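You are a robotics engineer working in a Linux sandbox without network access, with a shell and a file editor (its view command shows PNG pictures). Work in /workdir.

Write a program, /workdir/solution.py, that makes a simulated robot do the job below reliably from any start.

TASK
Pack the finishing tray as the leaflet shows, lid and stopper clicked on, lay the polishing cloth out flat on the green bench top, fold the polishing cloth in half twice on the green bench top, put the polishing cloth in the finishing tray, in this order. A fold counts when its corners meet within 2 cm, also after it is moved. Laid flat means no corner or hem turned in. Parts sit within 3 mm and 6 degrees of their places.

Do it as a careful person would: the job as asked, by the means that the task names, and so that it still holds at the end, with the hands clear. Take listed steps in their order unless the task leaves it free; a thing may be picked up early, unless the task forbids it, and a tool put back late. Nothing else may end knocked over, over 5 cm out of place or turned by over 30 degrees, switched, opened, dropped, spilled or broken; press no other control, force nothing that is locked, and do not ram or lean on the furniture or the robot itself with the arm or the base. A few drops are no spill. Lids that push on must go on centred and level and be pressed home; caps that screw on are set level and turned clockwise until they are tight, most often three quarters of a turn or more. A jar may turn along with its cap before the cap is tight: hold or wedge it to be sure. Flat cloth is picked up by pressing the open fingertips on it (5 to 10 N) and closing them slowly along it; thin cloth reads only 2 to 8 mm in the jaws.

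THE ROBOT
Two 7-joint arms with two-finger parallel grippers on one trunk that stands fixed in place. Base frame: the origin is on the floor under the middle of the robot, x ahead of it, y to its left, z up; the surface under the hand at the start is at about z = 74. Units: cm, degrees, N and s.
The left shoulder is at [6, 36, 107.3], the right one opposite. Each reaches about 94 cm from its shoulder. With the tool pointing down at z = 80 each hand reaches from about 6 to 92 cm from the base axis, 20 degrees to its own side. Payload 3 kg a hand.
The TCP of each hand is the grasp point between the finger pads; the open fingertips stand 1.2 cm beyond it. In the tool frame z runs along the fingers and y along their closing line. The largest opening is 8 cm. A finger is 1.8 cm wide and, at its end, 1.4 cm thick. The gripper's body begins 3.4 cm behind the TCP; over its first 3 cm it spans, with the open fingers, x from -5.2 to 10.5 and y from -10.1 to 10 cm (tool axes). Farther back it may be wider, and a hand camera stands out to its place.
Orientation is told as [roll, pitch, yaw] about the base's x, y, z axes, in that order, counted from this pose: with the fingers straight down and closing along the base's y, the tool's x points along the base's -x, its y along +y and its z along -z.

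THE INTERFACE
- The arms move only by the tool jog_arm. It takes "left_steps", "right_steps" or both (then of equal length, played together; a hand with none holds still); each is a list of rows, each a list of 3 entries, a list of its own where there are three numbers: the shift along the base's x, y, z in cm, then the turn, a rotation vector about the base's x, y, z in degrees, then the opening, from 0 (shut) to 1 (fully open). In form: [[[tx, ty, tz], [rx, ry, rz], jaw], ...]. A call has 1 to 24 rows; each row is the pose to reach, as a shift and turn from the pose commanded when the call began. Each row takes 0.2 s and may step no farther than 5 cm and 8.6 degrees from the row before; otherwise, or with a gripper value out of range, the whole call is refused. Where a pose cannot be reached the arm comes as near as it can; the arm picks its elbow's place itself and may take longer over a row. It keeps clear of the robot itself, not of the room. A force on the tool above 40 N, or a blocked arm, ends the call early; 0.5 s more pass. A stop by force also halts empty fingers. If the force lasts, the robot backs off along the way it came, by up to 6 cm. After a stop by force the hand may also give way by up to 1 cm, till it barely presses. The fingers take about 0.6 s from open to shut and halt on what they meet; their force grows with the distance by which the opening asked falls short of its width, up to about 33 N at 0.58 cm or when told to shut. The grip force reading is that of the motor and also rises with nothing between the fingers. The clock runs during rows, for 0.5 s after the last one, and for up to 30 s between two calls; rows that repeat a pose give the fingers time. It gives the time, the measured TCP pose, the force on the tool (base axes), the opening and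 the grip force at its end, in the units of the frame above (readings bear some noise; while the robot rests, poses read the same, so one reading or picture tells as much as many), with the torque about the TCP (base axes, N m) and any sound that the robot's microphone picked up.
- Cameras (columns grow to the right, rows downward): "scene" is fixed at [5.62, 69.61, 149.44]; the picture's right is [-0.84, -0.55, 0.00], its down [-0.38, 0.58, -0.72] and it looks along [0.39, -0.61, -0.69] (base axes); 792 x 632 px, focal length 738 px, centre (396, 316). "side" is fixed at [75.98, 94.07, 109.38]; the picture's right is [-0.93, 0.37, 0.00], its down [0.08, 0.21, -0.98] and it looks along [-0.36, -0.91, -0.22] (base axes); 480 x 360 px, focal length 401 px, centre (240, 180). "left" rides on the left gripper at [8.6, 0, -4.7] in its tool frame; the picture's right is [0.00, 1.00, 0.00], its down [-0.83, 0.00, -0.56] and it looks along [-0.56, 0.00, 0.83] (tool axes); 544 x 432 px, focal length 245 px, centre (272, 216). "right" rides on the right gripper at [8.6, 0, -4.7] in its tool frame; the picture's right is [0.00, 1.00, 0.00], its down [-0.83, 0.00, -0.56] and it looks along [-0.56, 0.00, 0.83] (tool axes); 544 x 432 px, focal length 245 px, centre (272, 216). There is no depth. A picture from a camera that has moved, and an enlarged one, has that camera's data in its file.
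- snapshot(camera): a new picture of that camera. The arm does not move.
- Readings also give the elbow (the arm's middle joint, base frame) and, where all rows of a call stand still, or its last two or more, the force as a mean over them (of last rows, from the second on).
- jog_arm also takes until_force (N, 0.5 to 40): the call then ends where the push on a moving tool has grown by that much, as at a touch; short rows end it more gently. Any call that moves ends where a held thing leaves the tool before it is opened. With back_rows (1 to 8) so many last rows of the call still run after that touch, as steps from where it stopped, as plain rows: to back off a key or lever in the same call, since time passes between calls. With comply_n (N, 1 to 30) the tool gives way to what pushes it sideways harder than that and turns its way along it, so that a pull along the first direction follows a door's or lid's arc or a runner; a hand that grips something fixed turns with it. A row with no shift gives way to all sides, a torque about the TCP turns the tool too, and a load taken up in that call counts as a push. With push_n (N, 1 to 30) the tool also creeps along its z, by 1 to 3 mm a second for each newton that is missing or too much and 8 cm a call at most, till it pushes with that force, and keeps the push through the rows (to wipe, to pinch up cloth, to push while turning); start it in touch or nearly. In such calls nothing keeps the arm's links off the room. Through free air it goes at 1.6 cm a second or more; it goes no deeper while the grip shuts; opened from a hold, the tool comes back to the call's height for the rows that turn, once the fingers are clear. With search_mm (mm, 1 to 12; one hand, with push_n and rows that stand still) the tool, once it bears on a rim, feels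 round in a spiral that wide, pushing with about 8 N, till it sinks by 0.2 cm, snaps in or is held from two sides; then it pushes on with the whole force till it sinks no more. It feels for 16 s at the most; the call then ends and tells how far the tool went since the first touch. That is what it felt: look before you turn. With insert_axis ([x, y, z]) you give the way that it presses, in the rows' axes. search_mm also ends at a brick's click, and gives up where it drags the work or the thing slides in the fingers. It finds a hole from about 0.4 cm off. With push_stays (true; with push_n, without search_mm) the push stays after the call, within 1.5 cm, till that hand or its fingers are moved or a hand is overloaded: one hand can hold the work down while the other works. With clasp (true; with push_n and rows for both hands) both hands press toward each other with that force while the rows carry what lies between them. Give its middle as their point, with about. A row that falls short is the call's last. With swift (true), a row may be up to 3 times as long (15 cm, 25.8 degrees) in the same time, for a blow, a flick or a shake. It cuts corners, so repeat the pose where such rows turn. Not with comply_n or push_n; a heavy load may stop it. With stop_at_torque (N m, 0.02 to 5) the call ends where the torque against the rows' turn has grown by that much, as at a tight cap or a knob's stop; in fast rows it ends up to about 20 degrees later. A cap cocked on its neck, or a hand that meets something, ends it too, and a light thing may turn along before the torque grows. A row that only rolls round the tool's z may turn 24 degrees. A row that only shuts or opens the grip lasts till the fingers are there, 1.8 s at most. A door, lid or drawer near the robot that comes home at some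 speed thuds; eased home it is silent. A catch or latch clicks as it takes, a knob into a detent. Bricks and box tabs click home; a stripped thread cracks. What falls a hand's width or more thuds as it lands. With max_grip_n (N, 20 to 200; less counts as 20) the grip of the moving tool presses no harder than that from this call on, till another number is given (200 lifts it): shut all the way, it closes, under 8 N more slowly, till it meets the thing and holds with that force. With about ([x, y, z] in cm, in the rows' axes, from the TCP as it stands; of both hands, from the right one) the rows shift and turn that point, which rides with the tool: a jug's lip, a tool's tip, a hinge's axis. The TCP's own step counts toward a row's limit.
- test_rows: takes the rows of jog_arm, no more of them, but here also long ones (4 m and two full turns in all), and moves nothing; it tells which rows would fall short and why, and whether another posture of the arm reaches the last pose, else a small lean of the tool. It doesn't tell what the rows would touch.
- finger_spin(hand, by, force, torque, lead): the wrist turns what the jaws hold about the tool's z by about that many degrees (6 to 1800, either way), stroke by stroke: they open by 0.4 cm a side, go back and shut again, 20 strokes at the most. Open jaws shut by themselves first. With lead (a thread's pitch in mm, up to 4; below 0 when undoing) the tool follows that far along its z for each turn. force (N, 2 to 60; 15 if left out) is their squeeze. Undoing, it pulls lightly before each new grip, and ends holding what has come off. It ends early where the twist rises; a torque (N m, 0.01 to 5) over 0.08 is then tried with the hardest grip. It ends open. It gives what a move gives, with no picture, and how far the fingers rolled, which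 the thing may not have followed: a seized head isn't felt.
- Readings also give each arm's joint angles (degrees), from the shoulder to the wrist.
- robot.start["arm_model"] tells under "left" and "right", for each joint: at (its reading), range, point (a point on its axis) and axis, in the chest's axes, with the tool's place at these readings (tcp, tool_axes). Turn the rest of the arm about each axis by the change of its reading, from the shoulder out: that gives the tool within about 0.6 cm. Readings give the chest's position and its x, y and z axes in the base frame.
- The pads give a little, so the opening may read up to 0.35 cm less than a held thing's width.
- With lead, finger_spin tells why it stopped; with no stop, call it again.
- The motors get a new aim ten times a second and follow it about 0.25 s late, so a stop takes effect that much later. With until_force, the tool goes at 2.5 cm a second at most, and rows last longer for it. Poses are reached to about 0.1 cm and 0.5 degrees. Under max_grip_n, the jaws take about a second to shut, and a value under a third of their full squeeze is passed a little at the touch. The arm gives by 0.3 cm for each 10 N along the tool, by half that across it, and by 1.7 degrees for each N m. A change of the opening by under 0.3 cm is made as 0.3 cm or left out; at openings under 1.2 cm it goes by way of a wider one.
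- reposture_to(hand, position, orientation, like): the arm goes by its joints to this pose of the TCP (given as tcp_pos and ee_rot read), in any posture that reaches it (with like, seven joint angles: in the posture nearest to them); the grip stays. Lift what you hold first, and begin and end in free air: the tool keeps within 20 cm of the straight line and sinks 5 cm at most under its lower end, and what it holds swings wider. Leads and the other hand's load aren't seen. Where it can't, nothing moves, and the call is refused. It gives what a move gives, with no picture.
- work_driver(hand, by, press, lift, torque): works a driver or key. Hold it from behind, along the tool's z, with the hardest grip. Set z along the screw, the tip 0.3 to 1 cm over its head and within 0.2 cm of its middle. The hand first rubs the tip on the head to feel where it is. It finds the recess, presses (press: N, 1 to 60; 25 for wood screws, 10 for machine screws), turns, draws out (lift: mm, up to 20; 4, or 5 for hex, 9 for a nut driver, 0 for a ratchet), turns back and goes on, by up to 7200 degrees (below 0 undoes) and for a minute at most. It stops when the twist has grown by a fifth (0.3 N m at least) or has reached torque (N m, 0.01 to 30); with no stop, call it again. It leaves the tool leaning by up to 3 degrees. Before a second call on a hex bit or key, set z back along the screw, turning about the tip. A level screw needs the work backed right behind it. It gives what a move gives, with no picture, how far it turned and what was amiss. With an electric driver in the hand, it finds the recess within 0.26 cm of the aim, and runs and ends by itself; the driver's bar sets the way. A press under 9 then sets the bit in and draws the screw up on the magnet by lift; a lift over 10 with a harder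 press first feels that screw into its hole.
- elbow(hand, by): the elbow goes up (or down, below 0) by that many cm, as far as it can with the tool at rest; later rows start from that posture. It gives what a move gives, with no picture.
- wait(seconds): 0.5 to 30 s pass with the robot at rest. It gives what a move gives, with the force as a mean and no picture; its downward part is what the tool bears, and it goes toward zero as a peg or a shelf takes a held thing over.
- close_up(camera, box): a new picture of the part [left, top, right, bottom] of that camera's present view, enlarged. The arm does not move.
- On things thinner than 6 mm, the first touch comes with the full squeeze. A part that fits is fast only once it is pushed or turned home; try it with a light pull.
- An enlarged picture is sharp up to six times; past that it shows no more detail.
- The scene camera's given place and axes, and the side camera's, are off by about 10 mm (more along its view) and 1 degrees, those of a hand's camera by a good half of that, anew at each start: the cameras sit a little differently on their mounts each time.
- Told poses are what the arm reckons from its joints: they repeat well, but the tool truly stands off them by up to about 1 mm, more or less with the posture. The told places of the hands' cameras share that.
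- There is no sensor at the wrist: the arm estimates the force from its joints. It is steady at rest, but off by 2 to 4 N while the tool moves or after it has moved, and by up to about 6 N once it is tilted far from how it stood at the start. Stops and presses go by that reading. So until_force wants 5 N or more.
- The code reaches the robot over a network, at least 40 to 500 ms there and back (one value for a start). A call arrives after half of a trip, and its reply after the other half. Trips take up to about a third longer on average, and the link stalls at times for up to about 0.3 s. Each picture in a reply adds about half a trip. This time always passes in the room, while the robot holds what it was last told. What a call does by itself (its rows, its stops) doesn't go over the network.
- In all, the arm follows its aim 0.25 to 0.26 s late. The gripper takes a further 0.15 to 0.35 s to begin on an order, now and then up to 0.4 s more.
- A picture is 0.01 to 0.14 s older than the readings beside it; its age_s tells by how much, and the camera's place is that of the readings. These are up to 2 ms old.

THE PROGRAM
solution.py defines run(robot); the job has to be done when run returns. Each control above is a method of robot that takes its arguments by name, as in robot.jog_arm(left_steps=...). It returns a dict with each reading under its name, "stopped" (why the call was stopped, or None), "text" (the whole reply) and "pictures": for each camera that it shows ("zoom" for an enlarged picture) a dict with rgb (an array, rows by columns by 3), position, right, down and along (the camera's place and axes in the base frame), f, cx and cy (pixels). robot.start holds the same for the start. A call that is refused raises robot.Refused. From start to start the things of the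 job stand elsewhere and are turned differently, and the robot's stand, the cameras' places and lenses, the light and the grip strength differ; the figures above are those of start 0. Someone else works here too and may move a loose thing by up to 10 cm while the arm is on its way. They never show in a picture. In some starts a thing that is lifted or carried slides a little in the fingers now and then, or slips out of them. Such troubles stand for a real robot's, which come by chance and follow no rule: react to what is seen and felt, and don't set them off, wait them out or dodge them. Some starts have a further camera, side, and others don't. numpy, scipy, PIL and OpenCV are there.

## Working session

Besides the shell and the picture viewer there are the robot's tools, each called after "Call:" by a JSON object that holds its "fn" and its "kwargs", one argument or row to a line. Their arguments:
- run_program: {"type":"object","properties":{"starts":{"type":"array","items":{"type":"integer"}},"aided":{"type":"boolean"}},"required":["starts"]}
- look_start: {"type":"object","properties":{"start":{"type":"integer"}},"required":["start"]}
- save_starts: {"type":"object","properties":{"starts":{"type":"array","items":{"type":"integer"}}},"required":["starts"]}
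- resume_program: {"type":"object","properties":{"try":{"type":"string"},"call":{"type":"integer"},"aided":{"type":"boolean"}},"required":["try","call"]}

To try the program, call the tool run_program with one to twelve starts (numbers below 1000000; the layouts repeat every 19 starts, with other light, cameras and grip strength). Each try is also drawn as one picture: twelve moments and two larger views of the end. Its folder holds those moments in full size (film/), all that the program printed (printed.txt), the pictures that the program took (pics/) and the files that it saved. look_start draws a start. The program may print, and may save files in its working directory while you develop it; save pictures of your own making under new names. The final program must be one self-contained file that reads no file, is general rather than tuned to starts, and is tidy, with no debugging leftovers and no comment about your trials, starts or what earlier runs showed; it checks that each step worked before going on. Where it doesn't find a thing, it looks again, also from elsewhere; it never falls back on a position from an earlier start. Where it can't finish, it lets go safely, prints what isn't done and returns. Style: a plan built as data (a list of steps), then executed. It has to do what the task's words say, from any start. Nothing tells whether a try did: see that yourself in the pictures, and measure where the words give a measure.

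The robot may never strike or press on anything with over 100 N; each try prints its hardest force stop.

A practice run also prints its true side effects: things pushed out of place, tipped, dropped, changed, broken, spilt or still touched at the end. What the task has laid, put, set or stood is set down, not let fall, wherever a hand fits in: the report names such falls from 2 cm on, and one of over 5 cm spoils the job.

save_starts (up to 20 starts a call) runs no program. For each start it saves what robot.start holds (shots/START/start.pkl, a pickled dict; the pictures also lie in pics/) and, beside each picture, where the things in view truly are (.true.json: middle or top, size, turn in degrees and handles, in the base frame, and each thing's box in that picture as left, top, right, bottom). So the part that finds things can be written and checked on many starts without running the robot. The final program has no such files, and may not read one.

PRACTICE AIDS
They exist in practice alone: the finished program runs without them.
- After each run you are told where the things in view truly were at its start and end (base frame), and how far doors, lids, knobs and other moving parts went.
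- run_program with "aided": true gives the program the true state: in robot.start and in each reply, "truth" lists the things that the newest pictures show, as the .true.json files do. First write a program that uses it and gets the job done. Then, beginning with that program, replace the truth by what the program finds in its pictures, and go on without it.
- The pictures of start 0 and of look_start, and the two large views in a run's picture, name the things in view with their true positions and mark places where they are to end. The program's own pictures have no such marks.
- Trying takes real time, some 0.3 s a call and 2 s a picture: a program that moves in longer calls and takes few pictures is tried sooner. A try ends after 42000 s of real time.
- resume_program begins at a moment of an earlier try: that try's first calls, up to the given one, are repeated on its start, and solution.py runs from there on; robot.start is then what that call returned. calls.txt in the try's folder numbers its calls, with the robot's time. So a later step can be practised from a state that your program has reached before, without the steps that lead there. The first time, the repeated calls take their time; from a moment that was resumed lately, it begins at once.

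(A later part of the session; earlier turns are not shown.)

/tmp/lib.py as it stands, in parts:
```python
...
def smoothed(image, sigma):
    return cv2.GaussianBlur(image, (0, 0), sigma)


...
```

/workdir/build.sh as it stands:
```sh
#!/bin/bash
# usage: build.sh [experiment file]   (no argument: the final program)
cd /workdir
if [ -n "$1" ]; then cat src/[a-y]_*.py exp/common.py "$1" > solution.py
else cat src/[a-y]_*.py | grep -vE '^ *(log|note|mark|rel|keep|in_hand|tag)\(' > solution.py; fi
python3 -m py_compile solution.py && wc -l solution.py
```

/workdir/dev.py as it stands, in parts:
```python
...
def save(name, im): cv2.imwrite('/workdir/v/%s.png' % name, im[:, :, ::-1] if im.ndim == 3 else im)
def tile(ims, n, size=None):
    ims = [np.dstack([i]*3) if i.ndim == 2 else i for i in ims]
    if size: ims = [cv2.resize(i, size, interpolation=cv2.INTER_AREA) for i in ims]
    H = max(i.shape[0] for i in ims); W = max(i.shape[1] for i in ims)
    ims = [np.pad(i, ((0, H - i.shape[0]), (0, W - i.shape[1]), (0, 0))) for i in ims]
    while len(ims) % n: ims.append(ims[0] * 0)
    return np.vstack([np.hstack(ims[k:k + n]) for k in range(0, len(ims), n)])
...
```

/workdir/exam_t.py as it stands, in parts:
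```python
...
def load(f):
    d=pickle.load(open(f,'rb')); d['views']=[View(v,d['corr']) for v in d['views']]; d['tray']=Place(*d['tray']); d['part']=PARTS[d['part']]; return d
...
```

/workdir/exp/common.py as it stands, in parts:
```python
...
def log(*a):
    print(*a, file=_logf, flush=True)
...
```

```bash
cd /workdir && cat src/h_cloth.py
```

```text
# ---------------------------------------------------------------- handling the cloth

PINCH_OPENING = 4.2
EAR_OPENING = 3.6
PINCH_FORCE = 7.0
FINGER_STEP = 0.34
LEAST_FORCE = 3.2
ROOMY = 35.0
HANG_Z = 117.0
NEAREST_X = 16.0
LEAN_BACK = 15.0
ROUNDS = 30


@dataclass
class Pinch:
    """A pose for the open fingertips on the cloth, and how far inside the hem that is."""
    cost: float
    position: np.ndarray
    axes: np.ndarray
    opening: float = PINCH_OPENING
    inside: float = 0.0
    drift: np.ndarray = 0.0


@dataclass
class Lift:
    """Pinches for both hands on one hem; once that is swung square, the hands lay it away (1) or toward (-1) the robot."""
    cost: float
    pinches: dict
    spin: float
    way: int


def fingertips_at(xy, axes):
    """The TCP's position when the fingertips rest on the cloth at this point."""
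    return at(xy - TIP * axes[:2, 2], BENCH_Z + 0.1 + tip_height(axes))


def finger_drop(axes, opening):
    """How far the TCP stands above the lower of the opened fingers."""
    return tip_height(axes) + (opening / 2 + 1.4) * abs(axes[2, 1])


def best_pair(left, right):
    """The cheapest two of these pinches that the hands can make at once, as {hand: pinch}; empty if there are none."""
    for a, b in sorted(product(left, right), key=lambda pair: pair[0].cost + pair[1].cost):
        if arms_apart((a.position, a.axes), (b.position, b.axes)):
            return {"left": a, "right": b}
    return {}


class ClothHands:
    """Looking at the cloth, pinching it up and laying it down."""

    def __init__(self, site):
        self.site, self.rig = site, site.rig
        self.where = self.outline = None
        self.tare, self.missed = {}, []

    @property
    def front(self):
        return self.site.bench[0][0]

    @property
    def lane(self):
        return max(0.0, self.site.tray.foot[1] + 38)

    @property
    def back(self):
        leaflet = self.site.leaflet
        return np.interp([self.lane - 18, self.lane + 18], leaflet[:, 1], leaflet[:, 0]).min()

    @property
    def middle(self):
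        """Where the cloth is laid out: between the bench's edge and the leaflet, and not too near the shoulders."""
        return np.array([max((self.front + self.back) / 2, min(38.5, self.back - 18)), self.lane])

    def look(self):
        """Measure the cloth from four pictures."""
        site = self.site
        if self.where is None:
            self.where = site.heap[:, :2].mean(0) if len(site.heap) else self.middle
            site.heap = np.zeros((0, 3))
        x, y = min(self.where[0], 56.0), float(np.clip(self.where[1], -8, 14))
        views = [view for back, z, pitch in ((0, 119, 21), (18, 117, -2)) for view in site.views_from(
            {h: eye_pose([max(x - back, 22), y + 18 * SIDE[h], z], 0, pitch) for h in HANDS})]
        self.outline = Outline(views, site)
        self.where = self.outline.centre
        note(self.rig, views, self.outline)
        return self.outline

    def poses_at(self, hand, xy, yaws, opening, margin=0.8):
        """The ways in which the hand can set its fingertips down here with one of these yaws."""
        obstacles, found = self.site.obstacles(), []
        obstacles = obstacles[np.linalg.norm(obstacles[:, :2] - xy, axis=1) < 35]
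        for yaw in yaws:
            for pitch in (0, 15, -15, 30):
                axes = tool(yaw, pitch)
                position = fingertips_at(xy, axes)
                cramped = max(0.0, ROOMY - stretch(hand, position, axes))
                if cramped < 6.0 and reachable(hand, position, axes) and clearance(obstacles, position, axes, opening) > margin:
                    cost = abs(pitch) / 30 + abs(twist(hand, position, axes) + 10) / 150 + cramped / 2
                    found.append(Pinch(cost, position, axes, opening))
        return found

    def pinches(self, hand, anchor, inward, margin=0.1):
        """Pinches near this anchor that have both fingertips that far inside the cloth, best first."""
        outline, target, found = self.outline, anchor.point, []
        offsets = Grid((-8, -8), (8, 8), 0.2).points(0)[..., :2].reshape(-1, 2)
        offsets = offsets[outline.depth(target + offsets @ [inward, across(inward)]) > 0.8 + margin]
        centres = target + offsets @ [inward, across(inward)]
        again = any(np.linalg.norm(target - xy) < 7 for xy in self.missed)
        opening, overlap = PINCH_OPENING + 0.8 * again, 0.8 if anchor.corner > 0.7 and not again and margin < 1 else 1.5
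        spans = np.array([[x, side * y] for side in (1, -1) for x in (-0.9, 0.9) for y in (0.8, opening / 2, opening / 2 + overlap)])
        shunned = sum(2.0 * (np.linalg.norm(centres - xy, axis=1) < 1.5) for xy in self.missed)
        for yaw in bearing(inward) + np.arange(-67.5, 91, 22.5):
            prints = centres[:, None] + spans @ [heading(yaw), heading(yaw + 90)]
            cost = (np.abs(offsets) @ [0.6, 0.35] + 1.2 * np.maximum(outline.height(prints).max(1) - LOW, 0)
                    + shunned + 100 * ((outline.depth(prints) < margin) | ~self.site.open_bench(prints)).any(1))
            if cost.min(initial=100) < 100:
                best = int(np.argmin(cost))
                inside = offsets[best, 0] + opening / 2 * abs(heading(yaw + 90) @ inward)
                found += [Pinch(pose.cost + cost[best], pose.position, pose.axes, opening, inside)
                          for pose in self.poses_at(hand, centres[best], (yaw, yaw + 180), opening)]
        return sorted(found, key=lambda pinch: pinch.cost)

    def lean(self, hand, position, axes, line=LEFTWARD, wish=0.0):
        """The angle nearest to the wish at which the tool can lean about this line, for the arm's reach and the leaflet's sake."""
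        backdrop = self.site.backdrop()
        return next((a for a in sorted(np.arange(-45, 46, 7.5), key=lambda a: abs(a - wish - 0.1))
                     if NEAREST + 1.0 < stretch(hand, position, turn(line, a) @ axes) < FARTHEST
                     and clearance(backdrop, position, turn(line, a) @ axes, PINCH_OPENING) > 0.8), wish)

    def lifts(self, first, second, top_only):
        """The best way to lift the cloth by two anchors for each way of sharing them between the hands.

        Fingertips that keep off the edge take the top layer only, which opens a doubled cloth.
        """
        outline, span = self.outline, np.linalg.norm(second.point - first.point)
        if (outline.centre - first.point) @ across(second.point - first.point) < 0:
            first, second = second, first
        inward, promise = across(unit(second.point - first.point)), outline.promise(first, second)
        for way, ends in ((-1, (first, second)), (1, (second, first))):
            spin = wrap(90 - bearing(ends[0].point - ends[1].point))
            if abs(spin) > 115:
                continue
            options = {h: [] for h in HANDS}
            for h, end in zip(HANDS, ends):
                for pinch in self.pinches(h, end, inward, 1.5 if top_only and end.angle > 65 else 0.1):
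                    yaw = yaw_of(h, pinch.axes) + spin
                    if -185 < SIDE[h] * yaw < 50 and len(options[h]) < 24:
                        pinch.cost += abs(wrap(yaw + 90, 180)) / (10 if promise > 0.8 else 60)
                        options[h].append(pinch)
            pinches = best_pair(*options.values())
            if pinches:
                cost = sum(pinch.cost for pinch in pinches.values()) + abs(spin) / 90 - 40 * promise
                yield Lift(cost - 2 * way * (outline.openness > 0.8), pinches, spin, way)

    def best_lift(self, top_only):
        outline, best = self.outline, None
        pairs = [pair for pair in combinations(outline.anchors(), 2) if np.linalg.norm(pair[0].point - pair[1].point) > 12.5]
        for pair in sorted(pairs, key=lambda pair: -outline.promise(*pair))[:12]:
            if best is not None and 4 - 40 * outline.promise(*pair) > best.cost:
                break
            best = min(filter(None, [best, *self.lifts(*pair, top_only)]), key=lambda lift: lift.cost, default=None)
        return best

    def take_tare(self):
        self.tare = {h: float(np.clip(self.rig.force(h)[2], -2.5, 2.5)) for h in HANDS}

    def touch(self, pinches):
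        """Set the fingertips down on the cloth; whether they got to their places."""
        rig, legs = self.rig, {}
        mark(rig, pinches)
        for h, pinch in pinches.items():
            wide, jaw = at(pinch.position[:2] + [-3, 6 * SIDE[h] * (len(pinches) - 1)], 101.0), pinch.opening / FULL_OPEN
            legs[h] = [((rig.pos(h) + wide) / 2, between(h, rig.axes(h), pinch.axes, 0.5), jaw), (wide, pinch.axes, jaw)]
        rig.follow(legs)
        rig.unwind()
        rig.follow({h: [(at(pinch.position, 85.0), pinch.axes, None)] for h, pinch in pinches.items()})
        log("joints", *[rig.state[h + "_joint angles"] for h in HANDS])
        rig.raise_elbows()
        rig.follow({h: [(pinch.position + UP * 1.5, pinch.axes, None)] for h, pinch in pinches.items()}, step=1.5)
        if any(np.linalg.norm(rig.pos(h) - pinch.position - UP * 1.5) > 0.7 for h, pinch in pinches.items()):
            return False
        self.take_tare()
        return all(self.lower(h, pinch) for h, pinch in pinches.items())

    def lower(self, hand, pinch):
        """Go down to the first touch, with the elbow higher if a joint is at its end; whether the fingertips got there."""
        for _ in range(3):
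            felt = self.rig.move(hand, pinch.position + UP * 0.05, pinch.axes, step=0.3, until_force=6.0)["stopped"]
            if felt or np.linalg.norm(self.rig.pos(hand) - pinch.position) < 0.6:
                return True
            self.rig.call("elbow", hand=hand, by=10)
        return False

    def press(self, strokes, force=PINCH_FORCE, **options):
        """Keep the fingertips pressed down through {hand: [(shift, opening), ...]}; a tightly folded arm presses less."""
        rig, tare = self.rig, max(self.tare[h] for h in strokes)
        gentle = min(np.interp(stretch(h, rig.pos(h), rig.axes(h)), (31.5, 34, 38), (LEAST_FORCE, 6.0, 14.0)) + self.tare[h]
                     for h in strokes)
        force = max(min(force + tare, gentle), LEAST_FORCE + tare, 1.0)
        return rig.follow({h: [(rig.pos(h) + shift + 0.02 * (k % 2) * rig.axes(h)[:, 0], None, width / FULL_OPEN)
                               for k, (shift, width) in enumerate(stroke[:1] * 3 + stroke)]
                           for h, stroke in strokes.items()}, push_n=force, **options)

    def rise(self, height, hands=HANDS):
        self.rig.follow({h: [(self.rig.pos(h) + UP * height, None, None)] for h in hands}, step=1.5)

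    def gather(self, pinches, force):
        """Close the pressed fingertips along the cloth, going on more gently after a stop by force."""
        rig = self.rig
        for _ in range(4):
            widths = {h: rig.width(h) for h in pinches}
            shut = np.r_[0, np.linspace(0, 1, int(max(widths.values()) / FINGER_STEP) + 1), 1, 1, 1]
            stopped = self.press({h: [(before * width * pinches[h].drift, (1 - now) * width) for before, now in zip(shut, shut[1:])]
                                  for h, width in widths.items()}, force)["stopped"]
            if not stopped:
                break
            if "force" in stopped:
                force = max(force / 2, LEAST_FORCE)

    def pinch(self, pinches, force=PINCH_FORCE, together=False):
        """Pinch the cloth up; whether every hand holds it."""
        rig = self.rig
        if self.touch(pinches):
            for group in [pinches] if together else [{h: pinches[h]} for h in pinches]:
                self.gather(group, force)
            log("pinch", *["%s stretch %.0f tare %.1f z %.2f w %.2f" % (h, stretch(h, rig.pos(h), rig.axes(h)), self.tare[h], rig.pos(h)[2] - pinches[h].position[2], rig.width(h)) for h in pinches])
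            rig.follow({h: [(rig.pos(h) + UP * 2.5, None, 0.0)] for h in pinches}, step=1.5)
            log("pinched", *[rig.width(h) for h in pinches])
        missed = [pinch.position[:2] for h, pinch in pinches.items() if not self.holds(h)]
        self.missed = missed and self.missed + missed
        return not missed

    def holds(self, hand):
        return 0.08 < self.rig.width(hand) < 1.8

    def release(self, hands=HANDS, opening=PINCH_OPENING):
        """Open the hands just over the bench, and lift them."""
        rig, jaw = self.rig, opening / FULL_OPEN
        low = {h: at(rig.pos(h), max(rig.pos(h)[2], BENCH_Z + 0.6 + finger_drop(rig.axes(h), opening))) for h in hands}
        rig.follow({h: [(low[h], None, jaw / 2), (None, None, jaw), (None, None, jaw), (None, None, jaw),
                        (low[h] + UP * 8, None, None)] for h in hands}, step=2.0)

    def trail(self):
        """Lift the cloth by a corner or tip and draw it far along the bench, so that its lowest corner trails."""
        rig, site, outline = self.rig, self.site, self.outline
        for anchor in sorted(outline.anchors(), key=lambda anchor: anchor.angle - 100 * (anchor.corner + anchor.hem)):
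            options = self.pinches("left", anchor, anchor.inward)
            if options:
                break
        else:
            raise Trouble("no edge of the cloth is within reach")
        site.park("right")
        if not self.pinch({"left": options[0]}):
            return self.release(["left"])
        x = float(np.clip(self.back - 18, 39, 52))
        end = np.array([x, min(site.bench[1][1] - 6, 40.0), BENCH_Z + 2.5])
        start, axes = np.array([x, max(site.tray.foot[1] + 20, end[1] - 58), 119.0]), tool(-90, -35)
        while stretch("left", start, axes) > FARTHEST - 2:
            start[1] += 1.0
        here = rig.pos("left")
        rig.follow({"left": [(at((here + [x, here[1], 0]) / 2, 100), None, None),
                             (np.array([x, min(here[1], 15), 121]), between("left", rig.axes("left"), tool(-90), 0.5), None),
                             (start, axes, None), (start + [0, 12, -7], None, None),
                             (end + [0, -8, 2], tool(-90), None), (end, None, None)]}, step=3.5)
        self.release(["left"])
        self.where = end[:2] - [0, 22]

    def hang(self, lift):
        """Lift the hem, swing it square and pull it taut; the distance between the hands."""
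        rig = self.rig
        held = {h: rig.pos(h) for h in HANDS}
        centre, gap = (held["left"] + held["right"]) / 2, np.linalg.norm(held["left"] - held["right"])
        top = at(self.middle, HANG_Z)
        rig.follow({h: [(at((centre + top) / 2 + turn(UP, lift.spin / 2) @ (held[h] - centre), 100),
                         turn(UP, lift.spin / 2) @ rig.axes(h), None),
                        (top + [0, SIDE[h] * gap / 2, 0], turn(UP, lift.spin) @ rig.axes(h), None)] for h in HANDS}, step=2.5)
        rig.raise_elbows()
        for _ in range(3):
            taut = rig.follow({h: [(rig.pos(h) + [0, np.clip(21 - gap / 2, 0.5, 5.5) * SIDE[h], 0], None, None)] for h in HANDS},
                              step=0.25, until_force=5.0)["stopped"]
            gap = np.linalg.norm(rig.pos("left") - rig.pos("right"))
            if taut or gap > 41 or not all(map(self.holds, HANDS)):
                break
        rel(rig, "hang gap %.1f" % gap, picture=True)
        return gap - 0.3

    def lay(self, lift, gap):
        """Lower the hanging cloth while drawing it along, so that it comes down from its lower hem on.

        On the way out, the bench's edge strokes open what is turned under.
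        """
        rig, way = self.rig, lift.way
        square = gap > 27 and all(abs(rig.axes(h)[0, 1]) > 0.9 for h in HANDS) and (way > 0 or self.front > 26)
        length = CLOTH_SIDE - np.mean([pinch.inside for pinch in lift.pinches.values()])
        start = max(self.front - 4, NEAREST_X) if way > 0 else self.back - 1
        end = self.middle[0] + way * (min(length, 28.5) - CLOTH_SIDE / 2 - 3.0 - square)
        sags = ((0, 6), (5, 10), (12, 15), (18, 18)) if way > 0 else ((0, -1), (3, 2), (10, 7), (17, 14.5))
        profile = [(start - way, HANG_Z - BENCH_Z - TIP, 0), *[(start + way * run, length - sag, 0) for run, sag in sags],
                   (end - 6 * way, 6.5, LEAN_BACK), (end, 2.5, LEAN_BACK), (end - 0.7 * way, 1.0, LEAN_BACK),
                   (end - 0.7 * way, 0.5, LEAN_BACK)]
        paths = {h: [] for h in HANDS}
        for h, (x, height, lean) in product(HANDS, profile):
            upright = tool(yaw_of(h, rig.axes(h))) if gap > 22 else rig.axes(h)
            position = np.array([x, self.middle[1] + SIDE[h] * gap / 2, BENCH_Z + TIP + height])
            axes = turn(LEFTWARD, self.lean(h, position, upright, wish=-way * lean * (gap > 22))) @ upright
            paths[h].append((position + UP * (finger_drop(axes, 0.3) - TIP), axes, None))
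        rig.follow({h: paths[h][:1] for h in HANDS}, step=2.5)
        rig.call("wait", seconds=1.0)
        rig.follow({h: paths[h][1:-2] for h in HANDS}, step=2.0)
        rig.follow({h: paths[h][-2:] for h in HANDS}, step=0.7)
        if square:
            self.draw_hem_out(way)
        else:
            self.slip_out()
        self.where = self.middle

    def draw_hem_out(self, way):
        """Let go of the hem with the front fingers pressed on it, so that it cannot fall back or curl under."""
        rig, legs = self.rig, {}
        self.take_tare()
        for h in HANDS:
            axes = turn(LEFTWARD, 4.0 * way) @ tool(yaw_of(h, rig.axes(h)))
            legs[h] = [(fingertips_at((rig.pos(h) + TIP * rig.axes(h)[:, 2])[:2], axes) + UP * 0.15, axes, None)]
        rig.follow(legs, step=0.3, swing=5.0)
        pull = np.clip(self.back - 8.8 - max(rig.pos(h)[0] for h in HANDS), 0, 2.5)
        stroke = [(0.0, width) for width in np.linspace(0, 6.6, 12)] + [(run, 6.6) for run in np.linspace(0, pull, 8)]
        self.press({h: [(AHEAD * way * run + UP * 0.035 * width, width) for run, width in stroke] for h in HANDS}, 4.5)
        self.rise(8)

    def slip_out(self):
        """Open the hands a little and take them out sideways."""
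        rig, jaw = self.rig, 2.0 / FULL_OPEN
        low = {h: rig.pos(h) + UP * abs(rig.axes(h)[2, 1]) for h in HANDS}
        rig.follow({h: [(low[h], None, jaw)] * 3 + [(low[h] + LEFTWARD * SIDE[h] * 3, None, jaw)] for h in HANDS}, step=1.0)
        self.release()

    def fingertips_on(self, hand, xy):
        """The poses in which the shut fingers can press on this point."""
        return self.poses_at(hand, xy, (0, -90 * SIDE[hand], 180), 0.0) if self.site.open_bench(xy, 0.7) else []

    def smooth(self):
        """Press a fingertip on each corner of the slackest hem and draw them out; whether there was one to do."""
        quad, frame, out = self.outline.quad(), self.outline.frame(), self.outline.lying_out()
        centre = np.clip(frame.mean(0), self.middle - [0.5, 20], self.middle + [0.5, 20])
        spin = turn(UP, np.clip(bearing(frame[1] - frame[0]), -2, 2))[:2, :2]
        shifts = (centre + (CLOTH_SIDE / 2 + 0.3) * CORNERS @ spin.T - quad) * out[:, None]
        needs = (shifts * CORNERS).max(1)
        spots = np.where(out[:, None], quad - 1.5 * CORNERS, frame - 6.0 * CORNERS)
        for pair in sorted(([2, 1], [3, 0], [2, 3], [0, 1]), key=lambda pair: (sum(pair) != 3) - needs[pair].max()):
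            pinches = best_pair(*(self.fingertips_on(h, spots[k]) for h, k in zip(HANDS, pair)))
            if needs[pair].max() > 0.8 and pinches:
                outward = CORNERS[pair].mean(0)
                strokes = shifts[pair] - np.outer(np.minimum(shifts[pair] @ outward, 0), outward)
                log("smooth", pair, strokes.round(1).tolist())
                if self.touch(pinches):
                    self.press({h: [(share * at(stroke, 0), 0.0) for share in np.linspace(0, 1, 12)]
                                for h, stroke in zip(HANDS, strokes)}, LEAST_FORCE)
                self.rise(6)
                tag("smooth")
                return True
        return False

    def open_ear(self, k):
        """Brush this turned-in corner out and bend its crease the other way, while the other hand holds the cloth."""
        rig, frame, options = self.rig, self.outline.frame(), []
        outward = unit(frame[k] - frame.mean(0))
        for hand, held in product(HANDS, ((k + 1) % 4, k - 1)):
            yaws = bearing(outward) + np.add.outer((90, -90), (0, 15, -15, 30, -30)).ravel()
            poses = {hand: self.poses_at(hand, frame[k] - 2.8 * outward, yaws, EAR_OPENING, 0.2),
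                     OTHER[hand]: self.fingertips_on(OTHER[hand], frame[held] - 5 * CORNERS[held])}
            for pose in poses[hand]:
                pose.cost += 3 * abs(pose.axes[2, 0]) + abs(pose.axes[:2, 0] @ outward)
                pose.position -= at(6 * outward, 0)
            options += [(hand, pinches) for pinches in [best_pair(poses["left"], poses["right"])] if pinches]
        if not options:
            return
        hand, pinches = min(options, key=lambda option: sum(pinch.cost for pinch in option[1].values()))
        if self.touch(pinches):
            start = pinches[hand].position + UP * 0.15
            rig.follow({OTHER[hand]: [(None, None, None)] * 4}, push_n=LEAST_FORCE + 0.5, push_stays=True)
            rig.follow({hand: [(start, None, None), (start + at(6 * outward, 0), None, None)]}, step=0.6)
            self.press({hand: [(0.0, EAR_OPENING - less) for less in np.r_[np.linspace(0, 2, 6), np.linspace(2, 0, 6), 0, 0]]})
        self.rise(6)
        tag("ear %d" % k)

    def finish(self):
        """Smooth the cloth and open its ears, for as long as that promises to make it flat; whether it is."""
        opened = []
        for _ in range(7):
            if self.outline.is_flat() or not self.outline.is_open():
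                break
            ears = np.flatnonzero(~self.outline.lying_out() & (self.outline.overhang < 0))
            if (len(ears) and self.outline.openness > 0.95) or not self.smooth():
                if not len(ears) or opened.count(ears[0]) > 1:
                    break
                self.open_ear(ears[0])
                opened.append(ears[0])
            self.look()
        return self.outline.is_flat()

    def spread(self):
        """Work the cloth open, each time lifting it by the two points that promise most, until it lies flat."""
        widest, stalled = 0.0, 0
        for _ in range(ROUNDS):
            self.look()
            if self.finish():
                return
            outline = self.outline
            stalled = 0 if outline.openness > min(widest + 0.04, 0.75) else stalled + 1
            widest = max(widest, outline.openness)
            liftable = stalled < 4 and outline.centre[0] < self.back - 6
            lift = self.best_lift(stalled % 2 == 1 and not self.missed) if liftable else None
            if lift is None:
                tag("trail")
                widest = 0.0
                self.trail()
            elif self.pinch(lift.pinches):
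                tag(("away" if lift.way > 0 else "toward") + " %.0f" % lift.cost)
                self.lay(lift, self.hang(lift))
            else:
                tag("miss")
                self.release()
        raise Trouble("the cloth does not lie flat")
```

```bash
cd /workdir && cat src/i_fold.py; cat exam_r.py exam_t.py; cat brief.sh chaos.sh st.sh tr.sh
```

```text
# ---------------------------------------------------------------- folding and stowing the cloth

DRAG = 29.0
TAUT = 0.4
SPINE_OPENING = 4.6
SPINE_DEPTH = 2.3
SPINE_LIFTS = (4.5, 6.5, 8.0)
REGRIP_OPENING = 1.6
FOUR_LAYERS = (0.265, 0.9)


@dataclass(frozen=True, eq=False)
class Fold:
    """The corners between which the crease runs, the way it is carried, how it is pinched, and the size that results."""
    sides: tuple
    way: np.ndarray
    opening: float
    force: float
    insets: dict
    pitches: tuple
    size: tuple


FIRST_FOLD = Fold(([2, 3], [0, 1]), AHEAD[:2], 4.3, 5.5, {"left": 1.3, "right": 1.3}, (-10, 0, 8, 15, 23, 30, 40), (16.8, 33.6))
SECOND_FOLD = Fold(([1, 2], [0, 3]), -LEFTWARD[:2], 4.6, 6.0, {"left": 1.1, "right": 1.3}, (-12, -16, -20), (16.8, 16.6))


def roomy_y(x, distance):
    """The y at which the right hand, at this x, is that far from its shoulder."""
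    return SHOULDER["right"][1] + np.sqrt(max(distance ** 2 - (x - SHOULDER["right"][0]) ** 2, 0.0))


class Folder(ClothHands):
    """Folds the flat cloth along lifted creases and draws it into the tray."""

    def __init__(self, site):
        super().__init__(site)
        self.tolerance = 0.8

    def check_size(self, size, fold):
        """Corners that do not meet make the folded cloth larger by half their distance."""
        excess = size - fold.size
        log("size", size.round(2), "excess", excess.round(2))
        if excess.max() > self.tolerance or excess.min() < -1.2:
            self.tolerance = min(self.tolerance + 0.1, 1.1)
            raise Trouble("the cloth's corners do not meet")

    def straddles(self, hand, middle, line, fold):
        """Pinches across the crease, where that meets the cloth's edge."""
        outward = SIDE[hand] * line
        spot = self.outline.rim(middle, outward) - fold.insets[hand] * outward
        for pitch in fold.pitches:
            axes = tool(bearing(-outward), pitch)
            position = fingertips_at(spot, axes)
            yield Pinch(abs(pitch) / 30 + max(0.0, ROOMY - stretch(hand, position, axes)) ** 2, position, axes, fold.opening)

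    def landing(self, fold):
        """Where the crease is to come down, so that the hands have room for the step after."""
        if fold is FIRST_FOLD:
            return np.array([self.back - 13.2, max(roomy_y(self.back - 27, 48.0), self.site.tray.foot[1] + 34)])
        bay = self.site.tray.point(CLOTH_BAY)
        return np.array([bay[0], max(roomy_y(bay[0], 44.0), bay[1] + 26)])

    def pinch_doubled(self, pinches, force):
        """Pinch up both layers at both ends of the crease; whether the hands hold them.

        The lower layer rises in the right fingers only while the left hand holds the spine up, taut against them.
        They then grip once more with the crease level, so that the hems hang straight.
        """
        rig, left, right = self.rig, pinches["left"], pinches["right"]
        span = left.position - right.position
        radius = np.linalg.norm(span) - 1.0

        def swing_spine(height):
            rig.follow({"left": [(left.position + UP * z + unit(span) * (np.sqrt(radius ** 2 - z ** 2) - radius), None, 0.0)
                                 for z in np.linspace(max(rig.pos("left")[2] - left.position[2], 0.0), height, 8)]})

        def hold_down(openings):
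            self.press({"right": [(0.0, opening) for opening in openings]}, force, push_stays=True)

        if not self.touch(pinches):
            return False
        hold_down([right.opening])
        self.gather({"left": left}, force)
        for height in SPINE_LIFTS:
            swing_spine(height)
            self.gather({"right": right}, force)
            rig.follow({"right": [(right.position + UP * 1.0, None, 0.0)] * 2})
            log("pinched", *[rig.width(h) for h in pinches])
            caught = FOUR_LAYERS[0] < rig.width("right") < FOUR_LAYERS[1]
            rig.move("right", right.position + UP * 0.1, step=0.3)
            if caught or not self.holds("left"):
                break
            hold_down(np.linspace(0, right.opening, 14))
        if not (caught and self.holds("left")):
            swing_spine(0.3)
            return False
        hold_down([0.0])
        swing_spine(0.3)
        hold_down(np.minimum(np.linspace(0, 1.4, 8), 1) * REGRIP_OPENING)
        self.gather({"right": right}, force)
        rig.follow({h: [(pinch.position + UP * 4, None, 0.0)] for h, pinch in pinches.items()}, step=1.0)
        log("regripped", *[rig.width(h) for h in pinches])
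        return all(map(self.holds, HANDS))

    def fold(self, fold):
        """Pinch up a ridge along the middle, lift it, and lay both halves down behind it."""
        rig, quad = self.rig, self.outline.quad()
        ends = [quad[side].mean(0) for side in fold.sides]
        line, landing, pole = unit(ends[0] - ends[1]), self.landing(fold), at(across(fold.way), 0)
        pinches = best_pair(*(self.straddles(h, np.mean(ends, 0), line, fold) for h in HANDS))
        take = partial(self.pinch, together=True) if fold is FIRST_FOLD else self.pinch_doubled
        if not pinches or not take(pinches, fold.force):
            raise Trouble("the crease could not be pinched up")
        centre = np.mean([pinch.position for pinch in pinches.values()], 0)
        spin = turn(UP, wrap(bearing(fold.way) + 90 - bearing(line), 180))

        def path(*profile):
            legs = {h: [] for h in HANDS}
            for (h, pinch), (short, height, opening) in product(pinches.items(), profile):
                middle = np.maximum(landing - short * fold.way, [NEAREST_X, -np.inf])
                arm = spin @ at(pinch.position - centre, 0)
                position = at(middle, pinch.position[2] + height) + arm + TAUT * unit(arm)
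                axes = turn(pole, self.lean(h, position, spin @ pinch.axes, pole)) @ spin @ pinch.axes
                legs[h].append((position, axes, opening / FULL_OPEN))
            return legs

        hang, free = (CLOTH_SIDE - fold.opening) / 2, fold.opening / 2 + 1
        lifted = path((DRAG, hang + 2, 0))
        rig.follow({h: [(pinches[h].position + UP * (hang - 2), None, None)] + lifted[h] for h in HANDS}, step=2.0)
        rig.call("wait", seconds=1.0)
        rel(rig, "hang")
        rig.follow(path((DRAG - 1, hang + 0.8, 0), (12, hang - 2.2, 0), (7, hang - 5.5, 0), (1.5, 1.5, 0), (0, 0.6, 0)), step=1.6)
        rig.follow(path(*[(-opening / 2, 0.6, opening) for opening in np.minimum(np.arange(0.75, free + 2.5, 0.75), free)]))
        rig.follow(path((-free / 2, 9, free)), step=1.5)
        self.where = landing - 7 * fold.way
        tag("fold")
        self.check_size(extent(self.look().edge), fold)

    def in_tray(self):
        """Look down into the tray; points of the cloth in and round its bay."""
        site = self.site
        view, bay = site.view_tray(), site.tray.point(CLOTH_BAY, BAY_FLOOR + 0.8)
        grid = Grid(bay[:2] - 20, bay[:2] + 20, 0.125)
        points = grid.points(bay[2])
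        cloth = (view.sample(cloth_pixels(view)[0], points) > 0.5) & (site.ground(points)[..., 2] < bay[2])
        keep(self.rig, view, bay, "tray")
        return grid.world(np.argwhere(largest(ndimage.binary_opening(cloth, np.ones((5, 5))))))

    def spine_pinch(self, pitch):
        """A pinch whose inner finger stays on the folded cloth while the outer one sweeps all its layers up."""
        corners = self.outline.quad()[:2]
        outward = across(unit(corners[0] - corners[1]))
        axes = turn(at(across(outward), 0), 3.0) @ tool(bearing(outward) + 90, pitch)
        spot = self.outline.rim(self.outline.centre - 0.7 * AHEAD[:2], outward) - (SPINE_DEPTH - SPINE_OPENING / 2) * outward
        position = at(fingertips_at(spot, axes), BENCH_Z + 0.05 + finger_drop(axes, SPINE_OPENING))
        return Pinch(0.0, position, axes, SPINE_OPENING, drift=-0.465 * at(outward, 0))

    def stow(self):
        """Draw the folded cloth by its spine over the rim and into the tray's bay."""
        rig, site = self.rig, self.site
        self.in_tray()
        bay, inward = site.tray.point(CLOTH_BAY, BAY_FLOOR), -site.tray.axes[:, 1]
        profile = [bay + along * inward + UP * height for along, height in ((-16, 4.5), (-4, 4.0), (3, 2.5), (6, 0.8))]
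        pitch = next((p for p in (0, 5, 10, 15) if all(stretch("right", point + UP * TIP, tool(0, p)) > NEAREST + 0.5
                                                       for point in profile)), 20)
        for _ in range(3):
            site.park("left")
            if self.pinch({"right": self.spine_pinch(pitch)}):
                break
            self.release(["right"])
            self.check_size(extent(self.look().edge), SECOND_FOLD)
        else:
            raise Trouble("the folded cloth could not be pinched up")
        axes = tool(site.tray.yaw, pitch)
        rel(rig, "swept")
        rig.follow({"right": [(point + UP * tip_height(axes), axes, None) for point in profile]}, step=1.5)
        end = rig.pos("right")
        rig.follow({"right": [(end + inward * opening / 2, None, opening / FULL_OPEN) for opening in (1, 2, 3, 3, 3)]
                    + [(end + 1.5 * inward + UP * 6, None, None)]}, step=1.5)
        cloth = self.in_tray()
        if not len(cloth) or not site.in_bay(cloth, -0.5).all():
            raise Trouble("the cloth is not inside the tray's bay")
        self.check_size(extent(cloth), SECOND_FOLD)

    def retrieve(self, cloth):
        """Pinch the cloth up out of the tray and set it down on the bench."""
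        rig, site = self.rig, self.site
        spot = cloth[np.argmin(np.linalg.norm(cloth - cloth.mean(0), axis=1))]
        axes = tool(0, self.lean("right", at(spot, 86.0), tool()))
        if not self.pinch({"right": Pinch(0.0, fingertips_at(spot, axes) + UP * BAY_FLOOR, axes, SPINE_OPENING)}):
            raise Trouble("the cloth could not be taken out of the tray")
        high, low = at(self.middle + [8, -14], HANG_Z), at(self.middle + [0, 8], BENCH_Z + 4)
        rig.follow({"right": [(at([high[0], spot[1] + 6], 100), tool(), None), (high, None, None), (low, None, None)]}, step=2.5)
        self.release(["right"])
        self.where = self.middle

    def lay_flat(self):
        """Spread the cloth on the bench, wherever an earlier step has left it."""
        if self.outline is not None:
            cloth = self.in_tray()
            cloth = cloth[self.site.in_bay(cloth, 5.5)]
            if len(cloth) > 500:
                self.retrieve(cloth)
        self.spread()

    def let_go(self):
        """After a failed step, lower what the hands still hold of the cloth, and open them."""
        rig, hands = self.rig, [h for h in HANDS if self.holds(h)]
        if hands:
            rig.follow({h: [(np.minimum(rig.pos(h), self.site.ground(rig.pos(h)) + UP * 5), None, None)] for h in hands},
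                       step=1.0, until_force=10.0)
            self.release(hands)
        self.site.lift_hands()
from exam_t import *
import lib
class R: pass
def redo(d):
    site=Workplace(R()); site.tray=d['tray']; pk=Packer(site); part=d['part']
    pk.look_round=lambda part,middle: [Paintwork(v,part_colours(v,site.tray),part,middle) for v in d['views']]
    return pk.examine(part,d['ground'])
if __name__=='__main__':
  last=None
  for f in sorted(glob.glob('runs/%s/exam_*.pkl'%sys.argv[1])):
    d=load(f); t=d['truth']; part=d['part']; key=(part,tuple(np.round(np.array(t['centre'])/2)),tuple(np.round(d['ground']/3)))
    if key==last or sys.argv[2] not in part.name: continue
    last=key; real=np.linalg.norm(d['ground'][:2]-t['centre'][:2])<4
    if not real and len(sys.argv)<4: continue
    L=[]; lib.log=lambda *a: L.append(a); t0=time.time(); redo(d); p=L[-1][2]
    print(f[5:-4].replace('exam_','').replace('_start',' '),part.name[-7:],'' if real else 'FALSE','err',(middle_of(part,p)-t['centre']).round(1),'t',p.tilt,t['tilt'],L[-1][3],[a[1:] for a in L[:-1]] and [(float(a[1]),float(a[2])) for a in L[:-1]] or '')
from dev import *
import time
def load(f):
    d=pickle.load(open(f,'rb')); d['views']=[View(v,d['corr']) for v in d['views']]; d['tray']=Place(*d['tray']); d['part']=PARTS[d['part']]; return d
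def show(d,k):
    v=d['views'][k]; m=part_colours(v,d['tray']); im=np.full_like(v.rgb,120)
    for n,c in (('green',(0,120,0)),('red',(255,0,0)),('yellow',(255,255,0)),('white',(255,255,255)),('cork',(255,160,60)),('brown',(110,50,0)),('black',(0,0,0))): im[m[n]]=c
    return v.rgb,im
#!/bin/bash
# usage: brief.sh N -> short story of the newest N runs
cd /workdir; for r in $(ls runs | tail -$1); do echo "== $r"; python3 - runs/$r/log.txt <<'PY'
import sys,re
out=[]
for l in open(sys.argv[1]):
    l=l.strip()
    m=re.match(r'CLOTH #(\d+) look(\d+) (.*?) ?A([\d.]+) slack ([\d.]+)',l)
    if m:
        t=m.group(3); x=re.search(r'\| (pairs \S+ \S+|spread \S+)',l)
        out.append('%s%s %s%s'%(m.group(2)+':',re.sub(r' -?\d\d$','',t),m.group(4)[1:] if m.group(4)<'1' else m.group(4),' '+x.group(1) if x and 'fold' in t else '')); n=m.group(1)
    elif l.startswith('CLOTH') and 'tray' in l: x=re.search(r'\| (pairs \S+ \S+|spread \S+)',l); out.append('tray '+(x.group(1) if x else ''))
    elif l.startswith('size'): out.append(l[l.index('excess'):])
    elif l.startswith(('TROUBLE','FAILED','PACKED')): out.append('\n  '+l[:110]+'\n  ')
    elif l.startswith('DONE') and 'cloth' in l: out.append('<%s #%s>'%(l.split()[1].upper(),n))
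    elif 'passed its limit' in l: out.append('!!%s %sN'%(l.split()[0],re.search(r'limit at (\d*)',l).group(1)))
print(' | '.join(out))
PY
done
#!/bin/bash
cd /workdir; date; for r in $(ls runs | tail -$1); do echo == $r; grep -E "^(DROP|LANDED|RESULT|TROUBLE|DRAW|FAILED)|limit at" runs/$r/log.txt | grep -v " dropped" | sed -E 's/ P\(.*//; s/TROUBLE pack the (wax tin lid|wax tin|teak oil bottle|bottle stopper|cork rubbing block)/ !/; s/(wax tin lid)/lid/g; s/wax tin/tin/g; s/teak oil //g; s/bottle stopper/stopper/g; s/cork rubbing //g; s/LANDED [a-z]+//; s/RESULT [a-z]+ ok ([0-9]+).*/ok \1/' | cut -c1-90 | tr '\n' ';' | sed 's/;DROP/\n/g'; echo; done
#!/bin/bash
# story of packing: st.sh run [from pattern] [max lines]
sed -n "/${2:-.}/,\$p" /workdir/runs/$1*/log.txt | grep -E "^(examined|take|DRAW|TROUBLE|RESULT|FAILED|DROP)|limit at" | sed -E "s/, .foot_top.*//; s/'yaw': [-0-9.]+, //; s/[{}']//g; s/(wax tin lid|wax tin|teak oil bottle|bottle stopper|cork rubbing block) ?//g; s/P\(\[[^]]*\]//; s/centre: //; s/ +/ /g" | cut -c1-130 | head -${3:-30}
#!/bin/bash
# tr.sh run "from pattern" nlines : compact trace
grep -A$3 -m1 -E "$2" /workdir/runs/$1/log.txt | grep -vE "^(tray|view_tray|DONE let|joints)" | sed -E 's/Place\(foot=array//; s/np.(float|int)(32|64)//g; s/(\.[0-9][0-9])[0-9]+/\1/g; s/ t=[0-9]+ \([0-9]+s\)//; s/ F\[[^]]*\] e-?[0-9]+//g; s/, .foot_top_z.*//; s/ +/ /g; s/[(){}\x27]//g' | grep -E "${4:-.}" | cut -c1-150
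```

```bash
cd /workdir && cp -r src src_old13 && cat dev.py | head -30; cat ed.py; ./build.sh exp/k1.py; time python3 exam_r.py '1[89]*' block
```

```text
import glob, pickle, json, sys, os
_src = "".join(open(f).read() for f in sorted(glob.glob('/workdir/src/[a-y]_*.py')))
open('/tmp/lib.py','w').write(_src); sys.path.insert(0,'/tmp'); from lib import *
np.set_printoptions(precision=2, suppress=True, linewidth=160)
def save(name, im): cv2.imwrite('/workdir/v/%s.png' % name, im[:, :, ::-1] if im.ndim == 3 else im)
def tile(ims, n, size=None):
    ims = [np.dstack([i]*3) if i.ndim == 2 else i for i in ims]
    if size: ims = [cv2.resize(i, size, interpolation=cv2.INTER_AREA) for i in ims]
    H = max(i.shape[0] for i in ims); W = max(i.shape[1] for i in ims)
    ims = [np.pad(i, ((0, H - i.shape[0]), (0, W - i.shape[1]), (0, 0))) for i in ims]
    while len(ims) % n: ims.append(ims[0] * 0)
    return np.vstack([np.hstack(ims[k:k + n]) for k in range(0, len(ims), n)])
def loadpic(path):
    p = json.load(open(path.replace('.png', '.json'))); p['rgb'] = cv2.imread(path)[:, :, ::-1].copy(); return p
import lib as _lib
_lib.log=lambda *a: None
_lib.truth=lambda *a: None
def sub(f,a,b,n=1):
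    f=f if '/' in f else __import__('glob').glob('/workdir/src/%s*'%f)[0]
    s=open(f).read(); assert s.count(a)>=1,(f,a); assert n==0 or s.count(a)==1,('many',f,a); open(f,'w').write(s.replace(a,b))
def between(f,a,z,b):
    f=f if '/' in f else __import__('glob').glob('/workdir/src/%s*'%f)[0]
    s=open(f).read(); i=s.index(a); j=s.index(z,i+1) if z else len(s); open(f,'w').write(s[:i]+b+s[j:])
2656 solution.py
190 20/05 g block  err [-0.8  0.5  1.3] t 90 33 0.69 0.71 
190 20/06 g block  err [-0.2  0.3  0.5] t 75 28 0.70 0.75 
190 20/09 g block  err [-0.1  0.3  0.5] t 75 34 0.67 0.72 
190 22/12 g block  err [-0.   0.2  0.2] t 90 180 0.63 0.64 
190 22/13 g block  err [-0.1 -0.1  0. ] t 90 90 0.90 0.90 
190 22/14 g block  err [-0.1 -0.   0. ] t 0 180 0.90 0.90 
190 24/17 g block  err [ 0.1  0.2 -0. ] t 0 0 0.50 0.52 
190 25/18 g block  err [ 0.1 -0.1 -0. ] t 0 0 0.71 0.73 
190 29/03 g block  err [ 0.1 -0.1 -1. ] t 0 27 0.84 0.88 
190 31/11 g block  err [0.  0.1 0. ] t 90 90 0.76 0.76 
190 31/12 g block  err [-0.8  0.1 -0.7] t 0 155 0.91 0.91 
190 33/06 g block  err [0.1 0.8 0.3] t 90 41 0.61 0.62 
190 33/10 g block  err [0.  0.2 0. ] t 90 90 0.71 0.72 
190 33/11 g block  err [ 0.1 -0.   0. ] t 90 90 0.91 0.91 
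190 33/12 g block  err [ 0.1 -0.   0. ] t 90 90 0.91 0.91 
190 33/13 g block  err [-0.1 -0.   0. ] t 0 0 0.92 0.92 
190 33/14 g block  err [0.  0.1 0.2] t 90 0 0.60 0.61 
190 35/05 g block  err [0.  0.1 0.2] t 90 0 0.71 0.71 
190 35/06 g block  err [-0.   0.1  0. ] t 0 0 0.91 0.91 
real	1m21.614s
user	1m21.035s
sys	0m0.696s
```

```bash
cd /workdir && cat > /tmp/b.py <<'E'
from exam_t import *
ims=[]
for f in ('190_start20/exam_05','190_start33/exam_06','190_start33/exam_14','190_start24/exam_17'):
    d=load('runs/%s.pkl'%f)
    for k in range(3):
        v=d['views'][k]; ims.append(v.rgb)
    v=d['views'][0]
    g=np.log(v.rgb.astype(np.float32).mean(-1)+8); e=np.sqrt(smoothed((smoothed(g,1.0)-smoothed(g,3.0))**2,5))
    ims.append(np.clip(e*255/0.04,0,255).astype(np.uint8))
save('blk',tile(ims,4,(300,238)))
E
PYTHONPATH=. python3 /tmp/b.py
```

```text
Traceback (most recent call last):
  File "/tmp/b.py", line 1, in <module>
    from exam_t import *
  File "/workdir/exam_t.py", line 1, in <module>
    from dev import *
  File "/workdir/dev.py", line 3, in <module>
    open('/tmp/lib.py','w').write(_src); sys.path.insert(0,'/tmp'); from lib import *
                                                                    ^^^^^^^^^^^^^^^^^
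  File "/tmp/lib.py", line 12, in <module>
    import cv2
ModuleNotFoundError: No module named 'cv2'
```

View /workdir/v/blk.png

```text
The path /workdir/v/blk.png does not exist. Please provide a valid path.
```

```bash
cd /workdir && cat > py <<'E'
#!/bin/bash
cd /workdir; PYTHONPATH=.:$PYTHONPATH exec python3 "$@"
E
chmod +x py; ./py /tmp/b.py
```

```text
(no output)
```

View /workdir/v/blk.png

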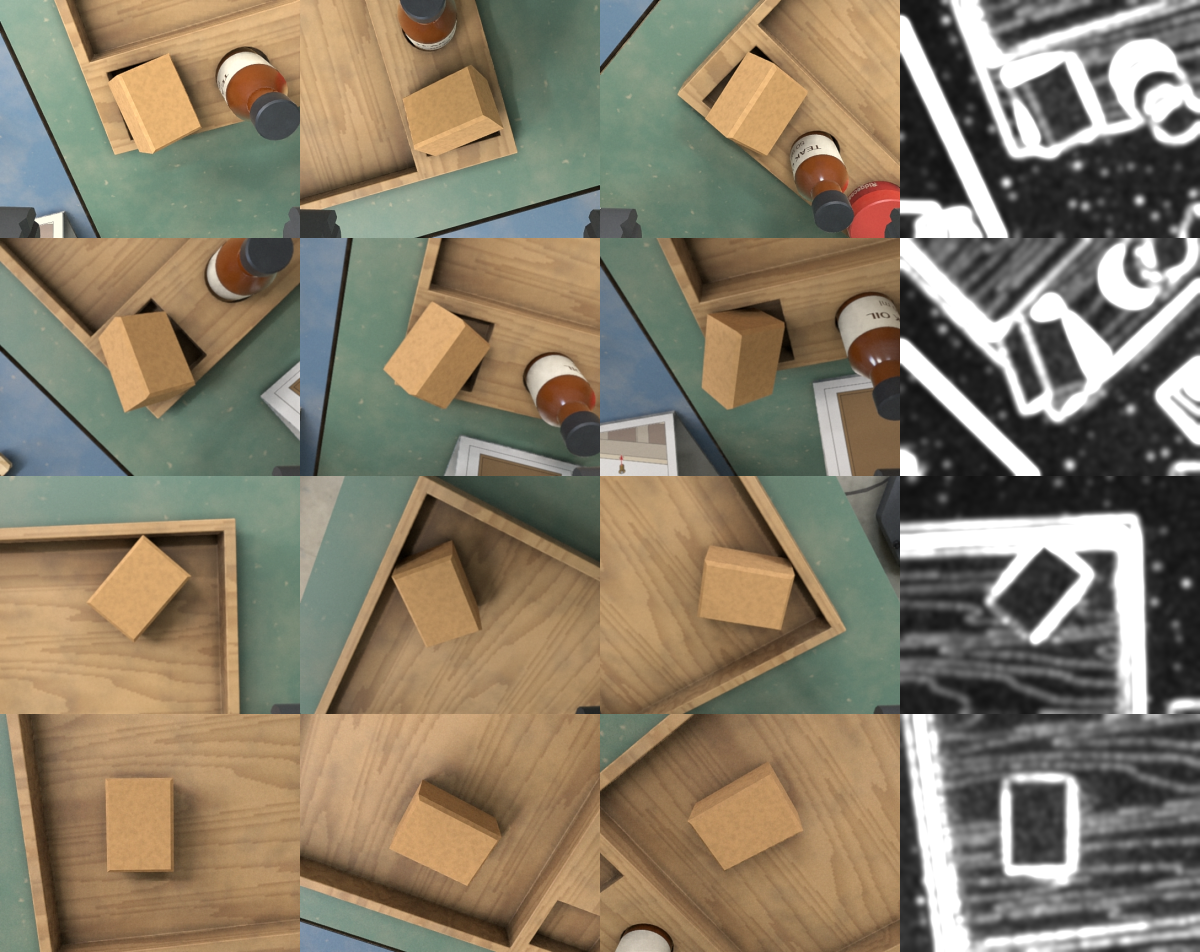

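```bash
cd /workdir && ./tr.sh 190_start20 "DROP cork" 70 "examined|take|DRAW|TROUBLE|measured|again|FAILED" | cut -c1-140 | head -24; echo; ./tr.sh 190_start33 "DROP cork" 90 "examined|take|DRAW|TROUBLE|measured|again|FAILED" | sed 's/cork rubbing block//' | cut -c1-130 | head -30
```

```text
TROUBLE pack the cork rubbing block dropped
examined cork rubbing block P[ 52.68 -51.38 79.6 ] y105 t90 s90 0.69 0.69 0.71 centre: [53.0, -50.1, 78.3], yaw: -90.0, tilt: 33
DRAW cork rubbing block P[ 52.68 -51.38 79.6 ] y105 t90 s90 0.69 [-0.97 -0.26 0. ] right 1.0
examined cork rubbing block P[ 52.98 -52.1 77.73] y90 t75 s0 0.75 0.70 0.75 centre: [53.2, -50.7, 77.7], yaw: -90.0, tilt: 28
DRAW cork rubbing block P[ 52.98 -52.1 77.73] y90 t75 s0 0.75 [ 0.87 -0.5 0. ] right 0.19
examined cork rubbing block P[ 53.52 -50.5 76.8 ] y90 t0 s0 0.69 0.69 0.72 centre: [53.7, -50.9, 77.7], yaw: -89.0, tilt: 28
TROUBLE pack the cork rubbing block no hand can get at the cork rubbing block
examined cork rubbing block P[ 53.55 -50.41 76.8 ] y90 t0 s0 0.69 0.69 0.72 centre: [53.7, -50.9, 77.7], yaw: -89.0, tilt: 28
DRAW cork rubbing block P[ 53.55 -50.41 76.8 ] y90 t0 s0 0.69 [-0.26 -0.97 0. ] right 0.85

TROUBLE pack the  dropped
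examined  P[ 67.76 -52.97 78.8 ] y75 t90 s0 0.61 0.61 0.62 centre: [68.1, -52.0, 78.5], yaw: 54.0, tilt: 41
measured  0.34 P[ 67.3 -54.23 78.8 ] y70 t90 s0 0.24 centre: [68.1, -52.0, 78.5], yaw: 54.0, tilt: 41
examined  P[ 67.76 -52.93 78.8 ] y75 t90 s0 0.60 0.60 0.62 centre: [68.1, -52.0, 78.5], yaw: 54.0, tilt: 41
measured  0.34 P[ 67.29 -54.22 78.8 ] y70 t90 s0 0.24 centre: [68.1, -52.0, 78.5], yaw: 54.0, tilt: 41
examined  P[ 67.68 -52.97 78.8 ] y75 t90 s0 0.61 0.61 0.62 centre: [68.1, -52.0, 78.5], yaw: 54.0, tilt: 41
measured  0.34 P[ 67.32 -54.26 78.8 ] y70 t90 s0 0.24 centre: [68.1, -52.0, 78.5], yaw: 54.0, tilt: 41
examined  P[ 67.76 -52.97 78.8 ] y75 t90 s0 0.61 0.61 0.62 centre: [68.1, -52.0, 78.5], yaw: 54.0, tilt: 41
measured  0.72 P[ 67.79 -52.86 78.8 ] y90 t90 s0 0.28 centre: [68.1, -52.0, 78.5], yaw: 54.0, tilt: 41
take  right -90 [ 0. 0.64 -0.77] 5.60 90 2 12.3
again 0.28 [0.51 0.62 0. ] 1.0
inhand taken  [-1.03 -0.07 -0.86] tilt 40 w 6.26
TROUBLE pack the  the cork rubbing block left the fingers
examined  P[ 58.12 -42.75 76.6 ] y90 t90 s0 0.71 0.71 0.72 centre: [58.1, -41.1, 76.6], yaw: 17.0, tilt: 90
```

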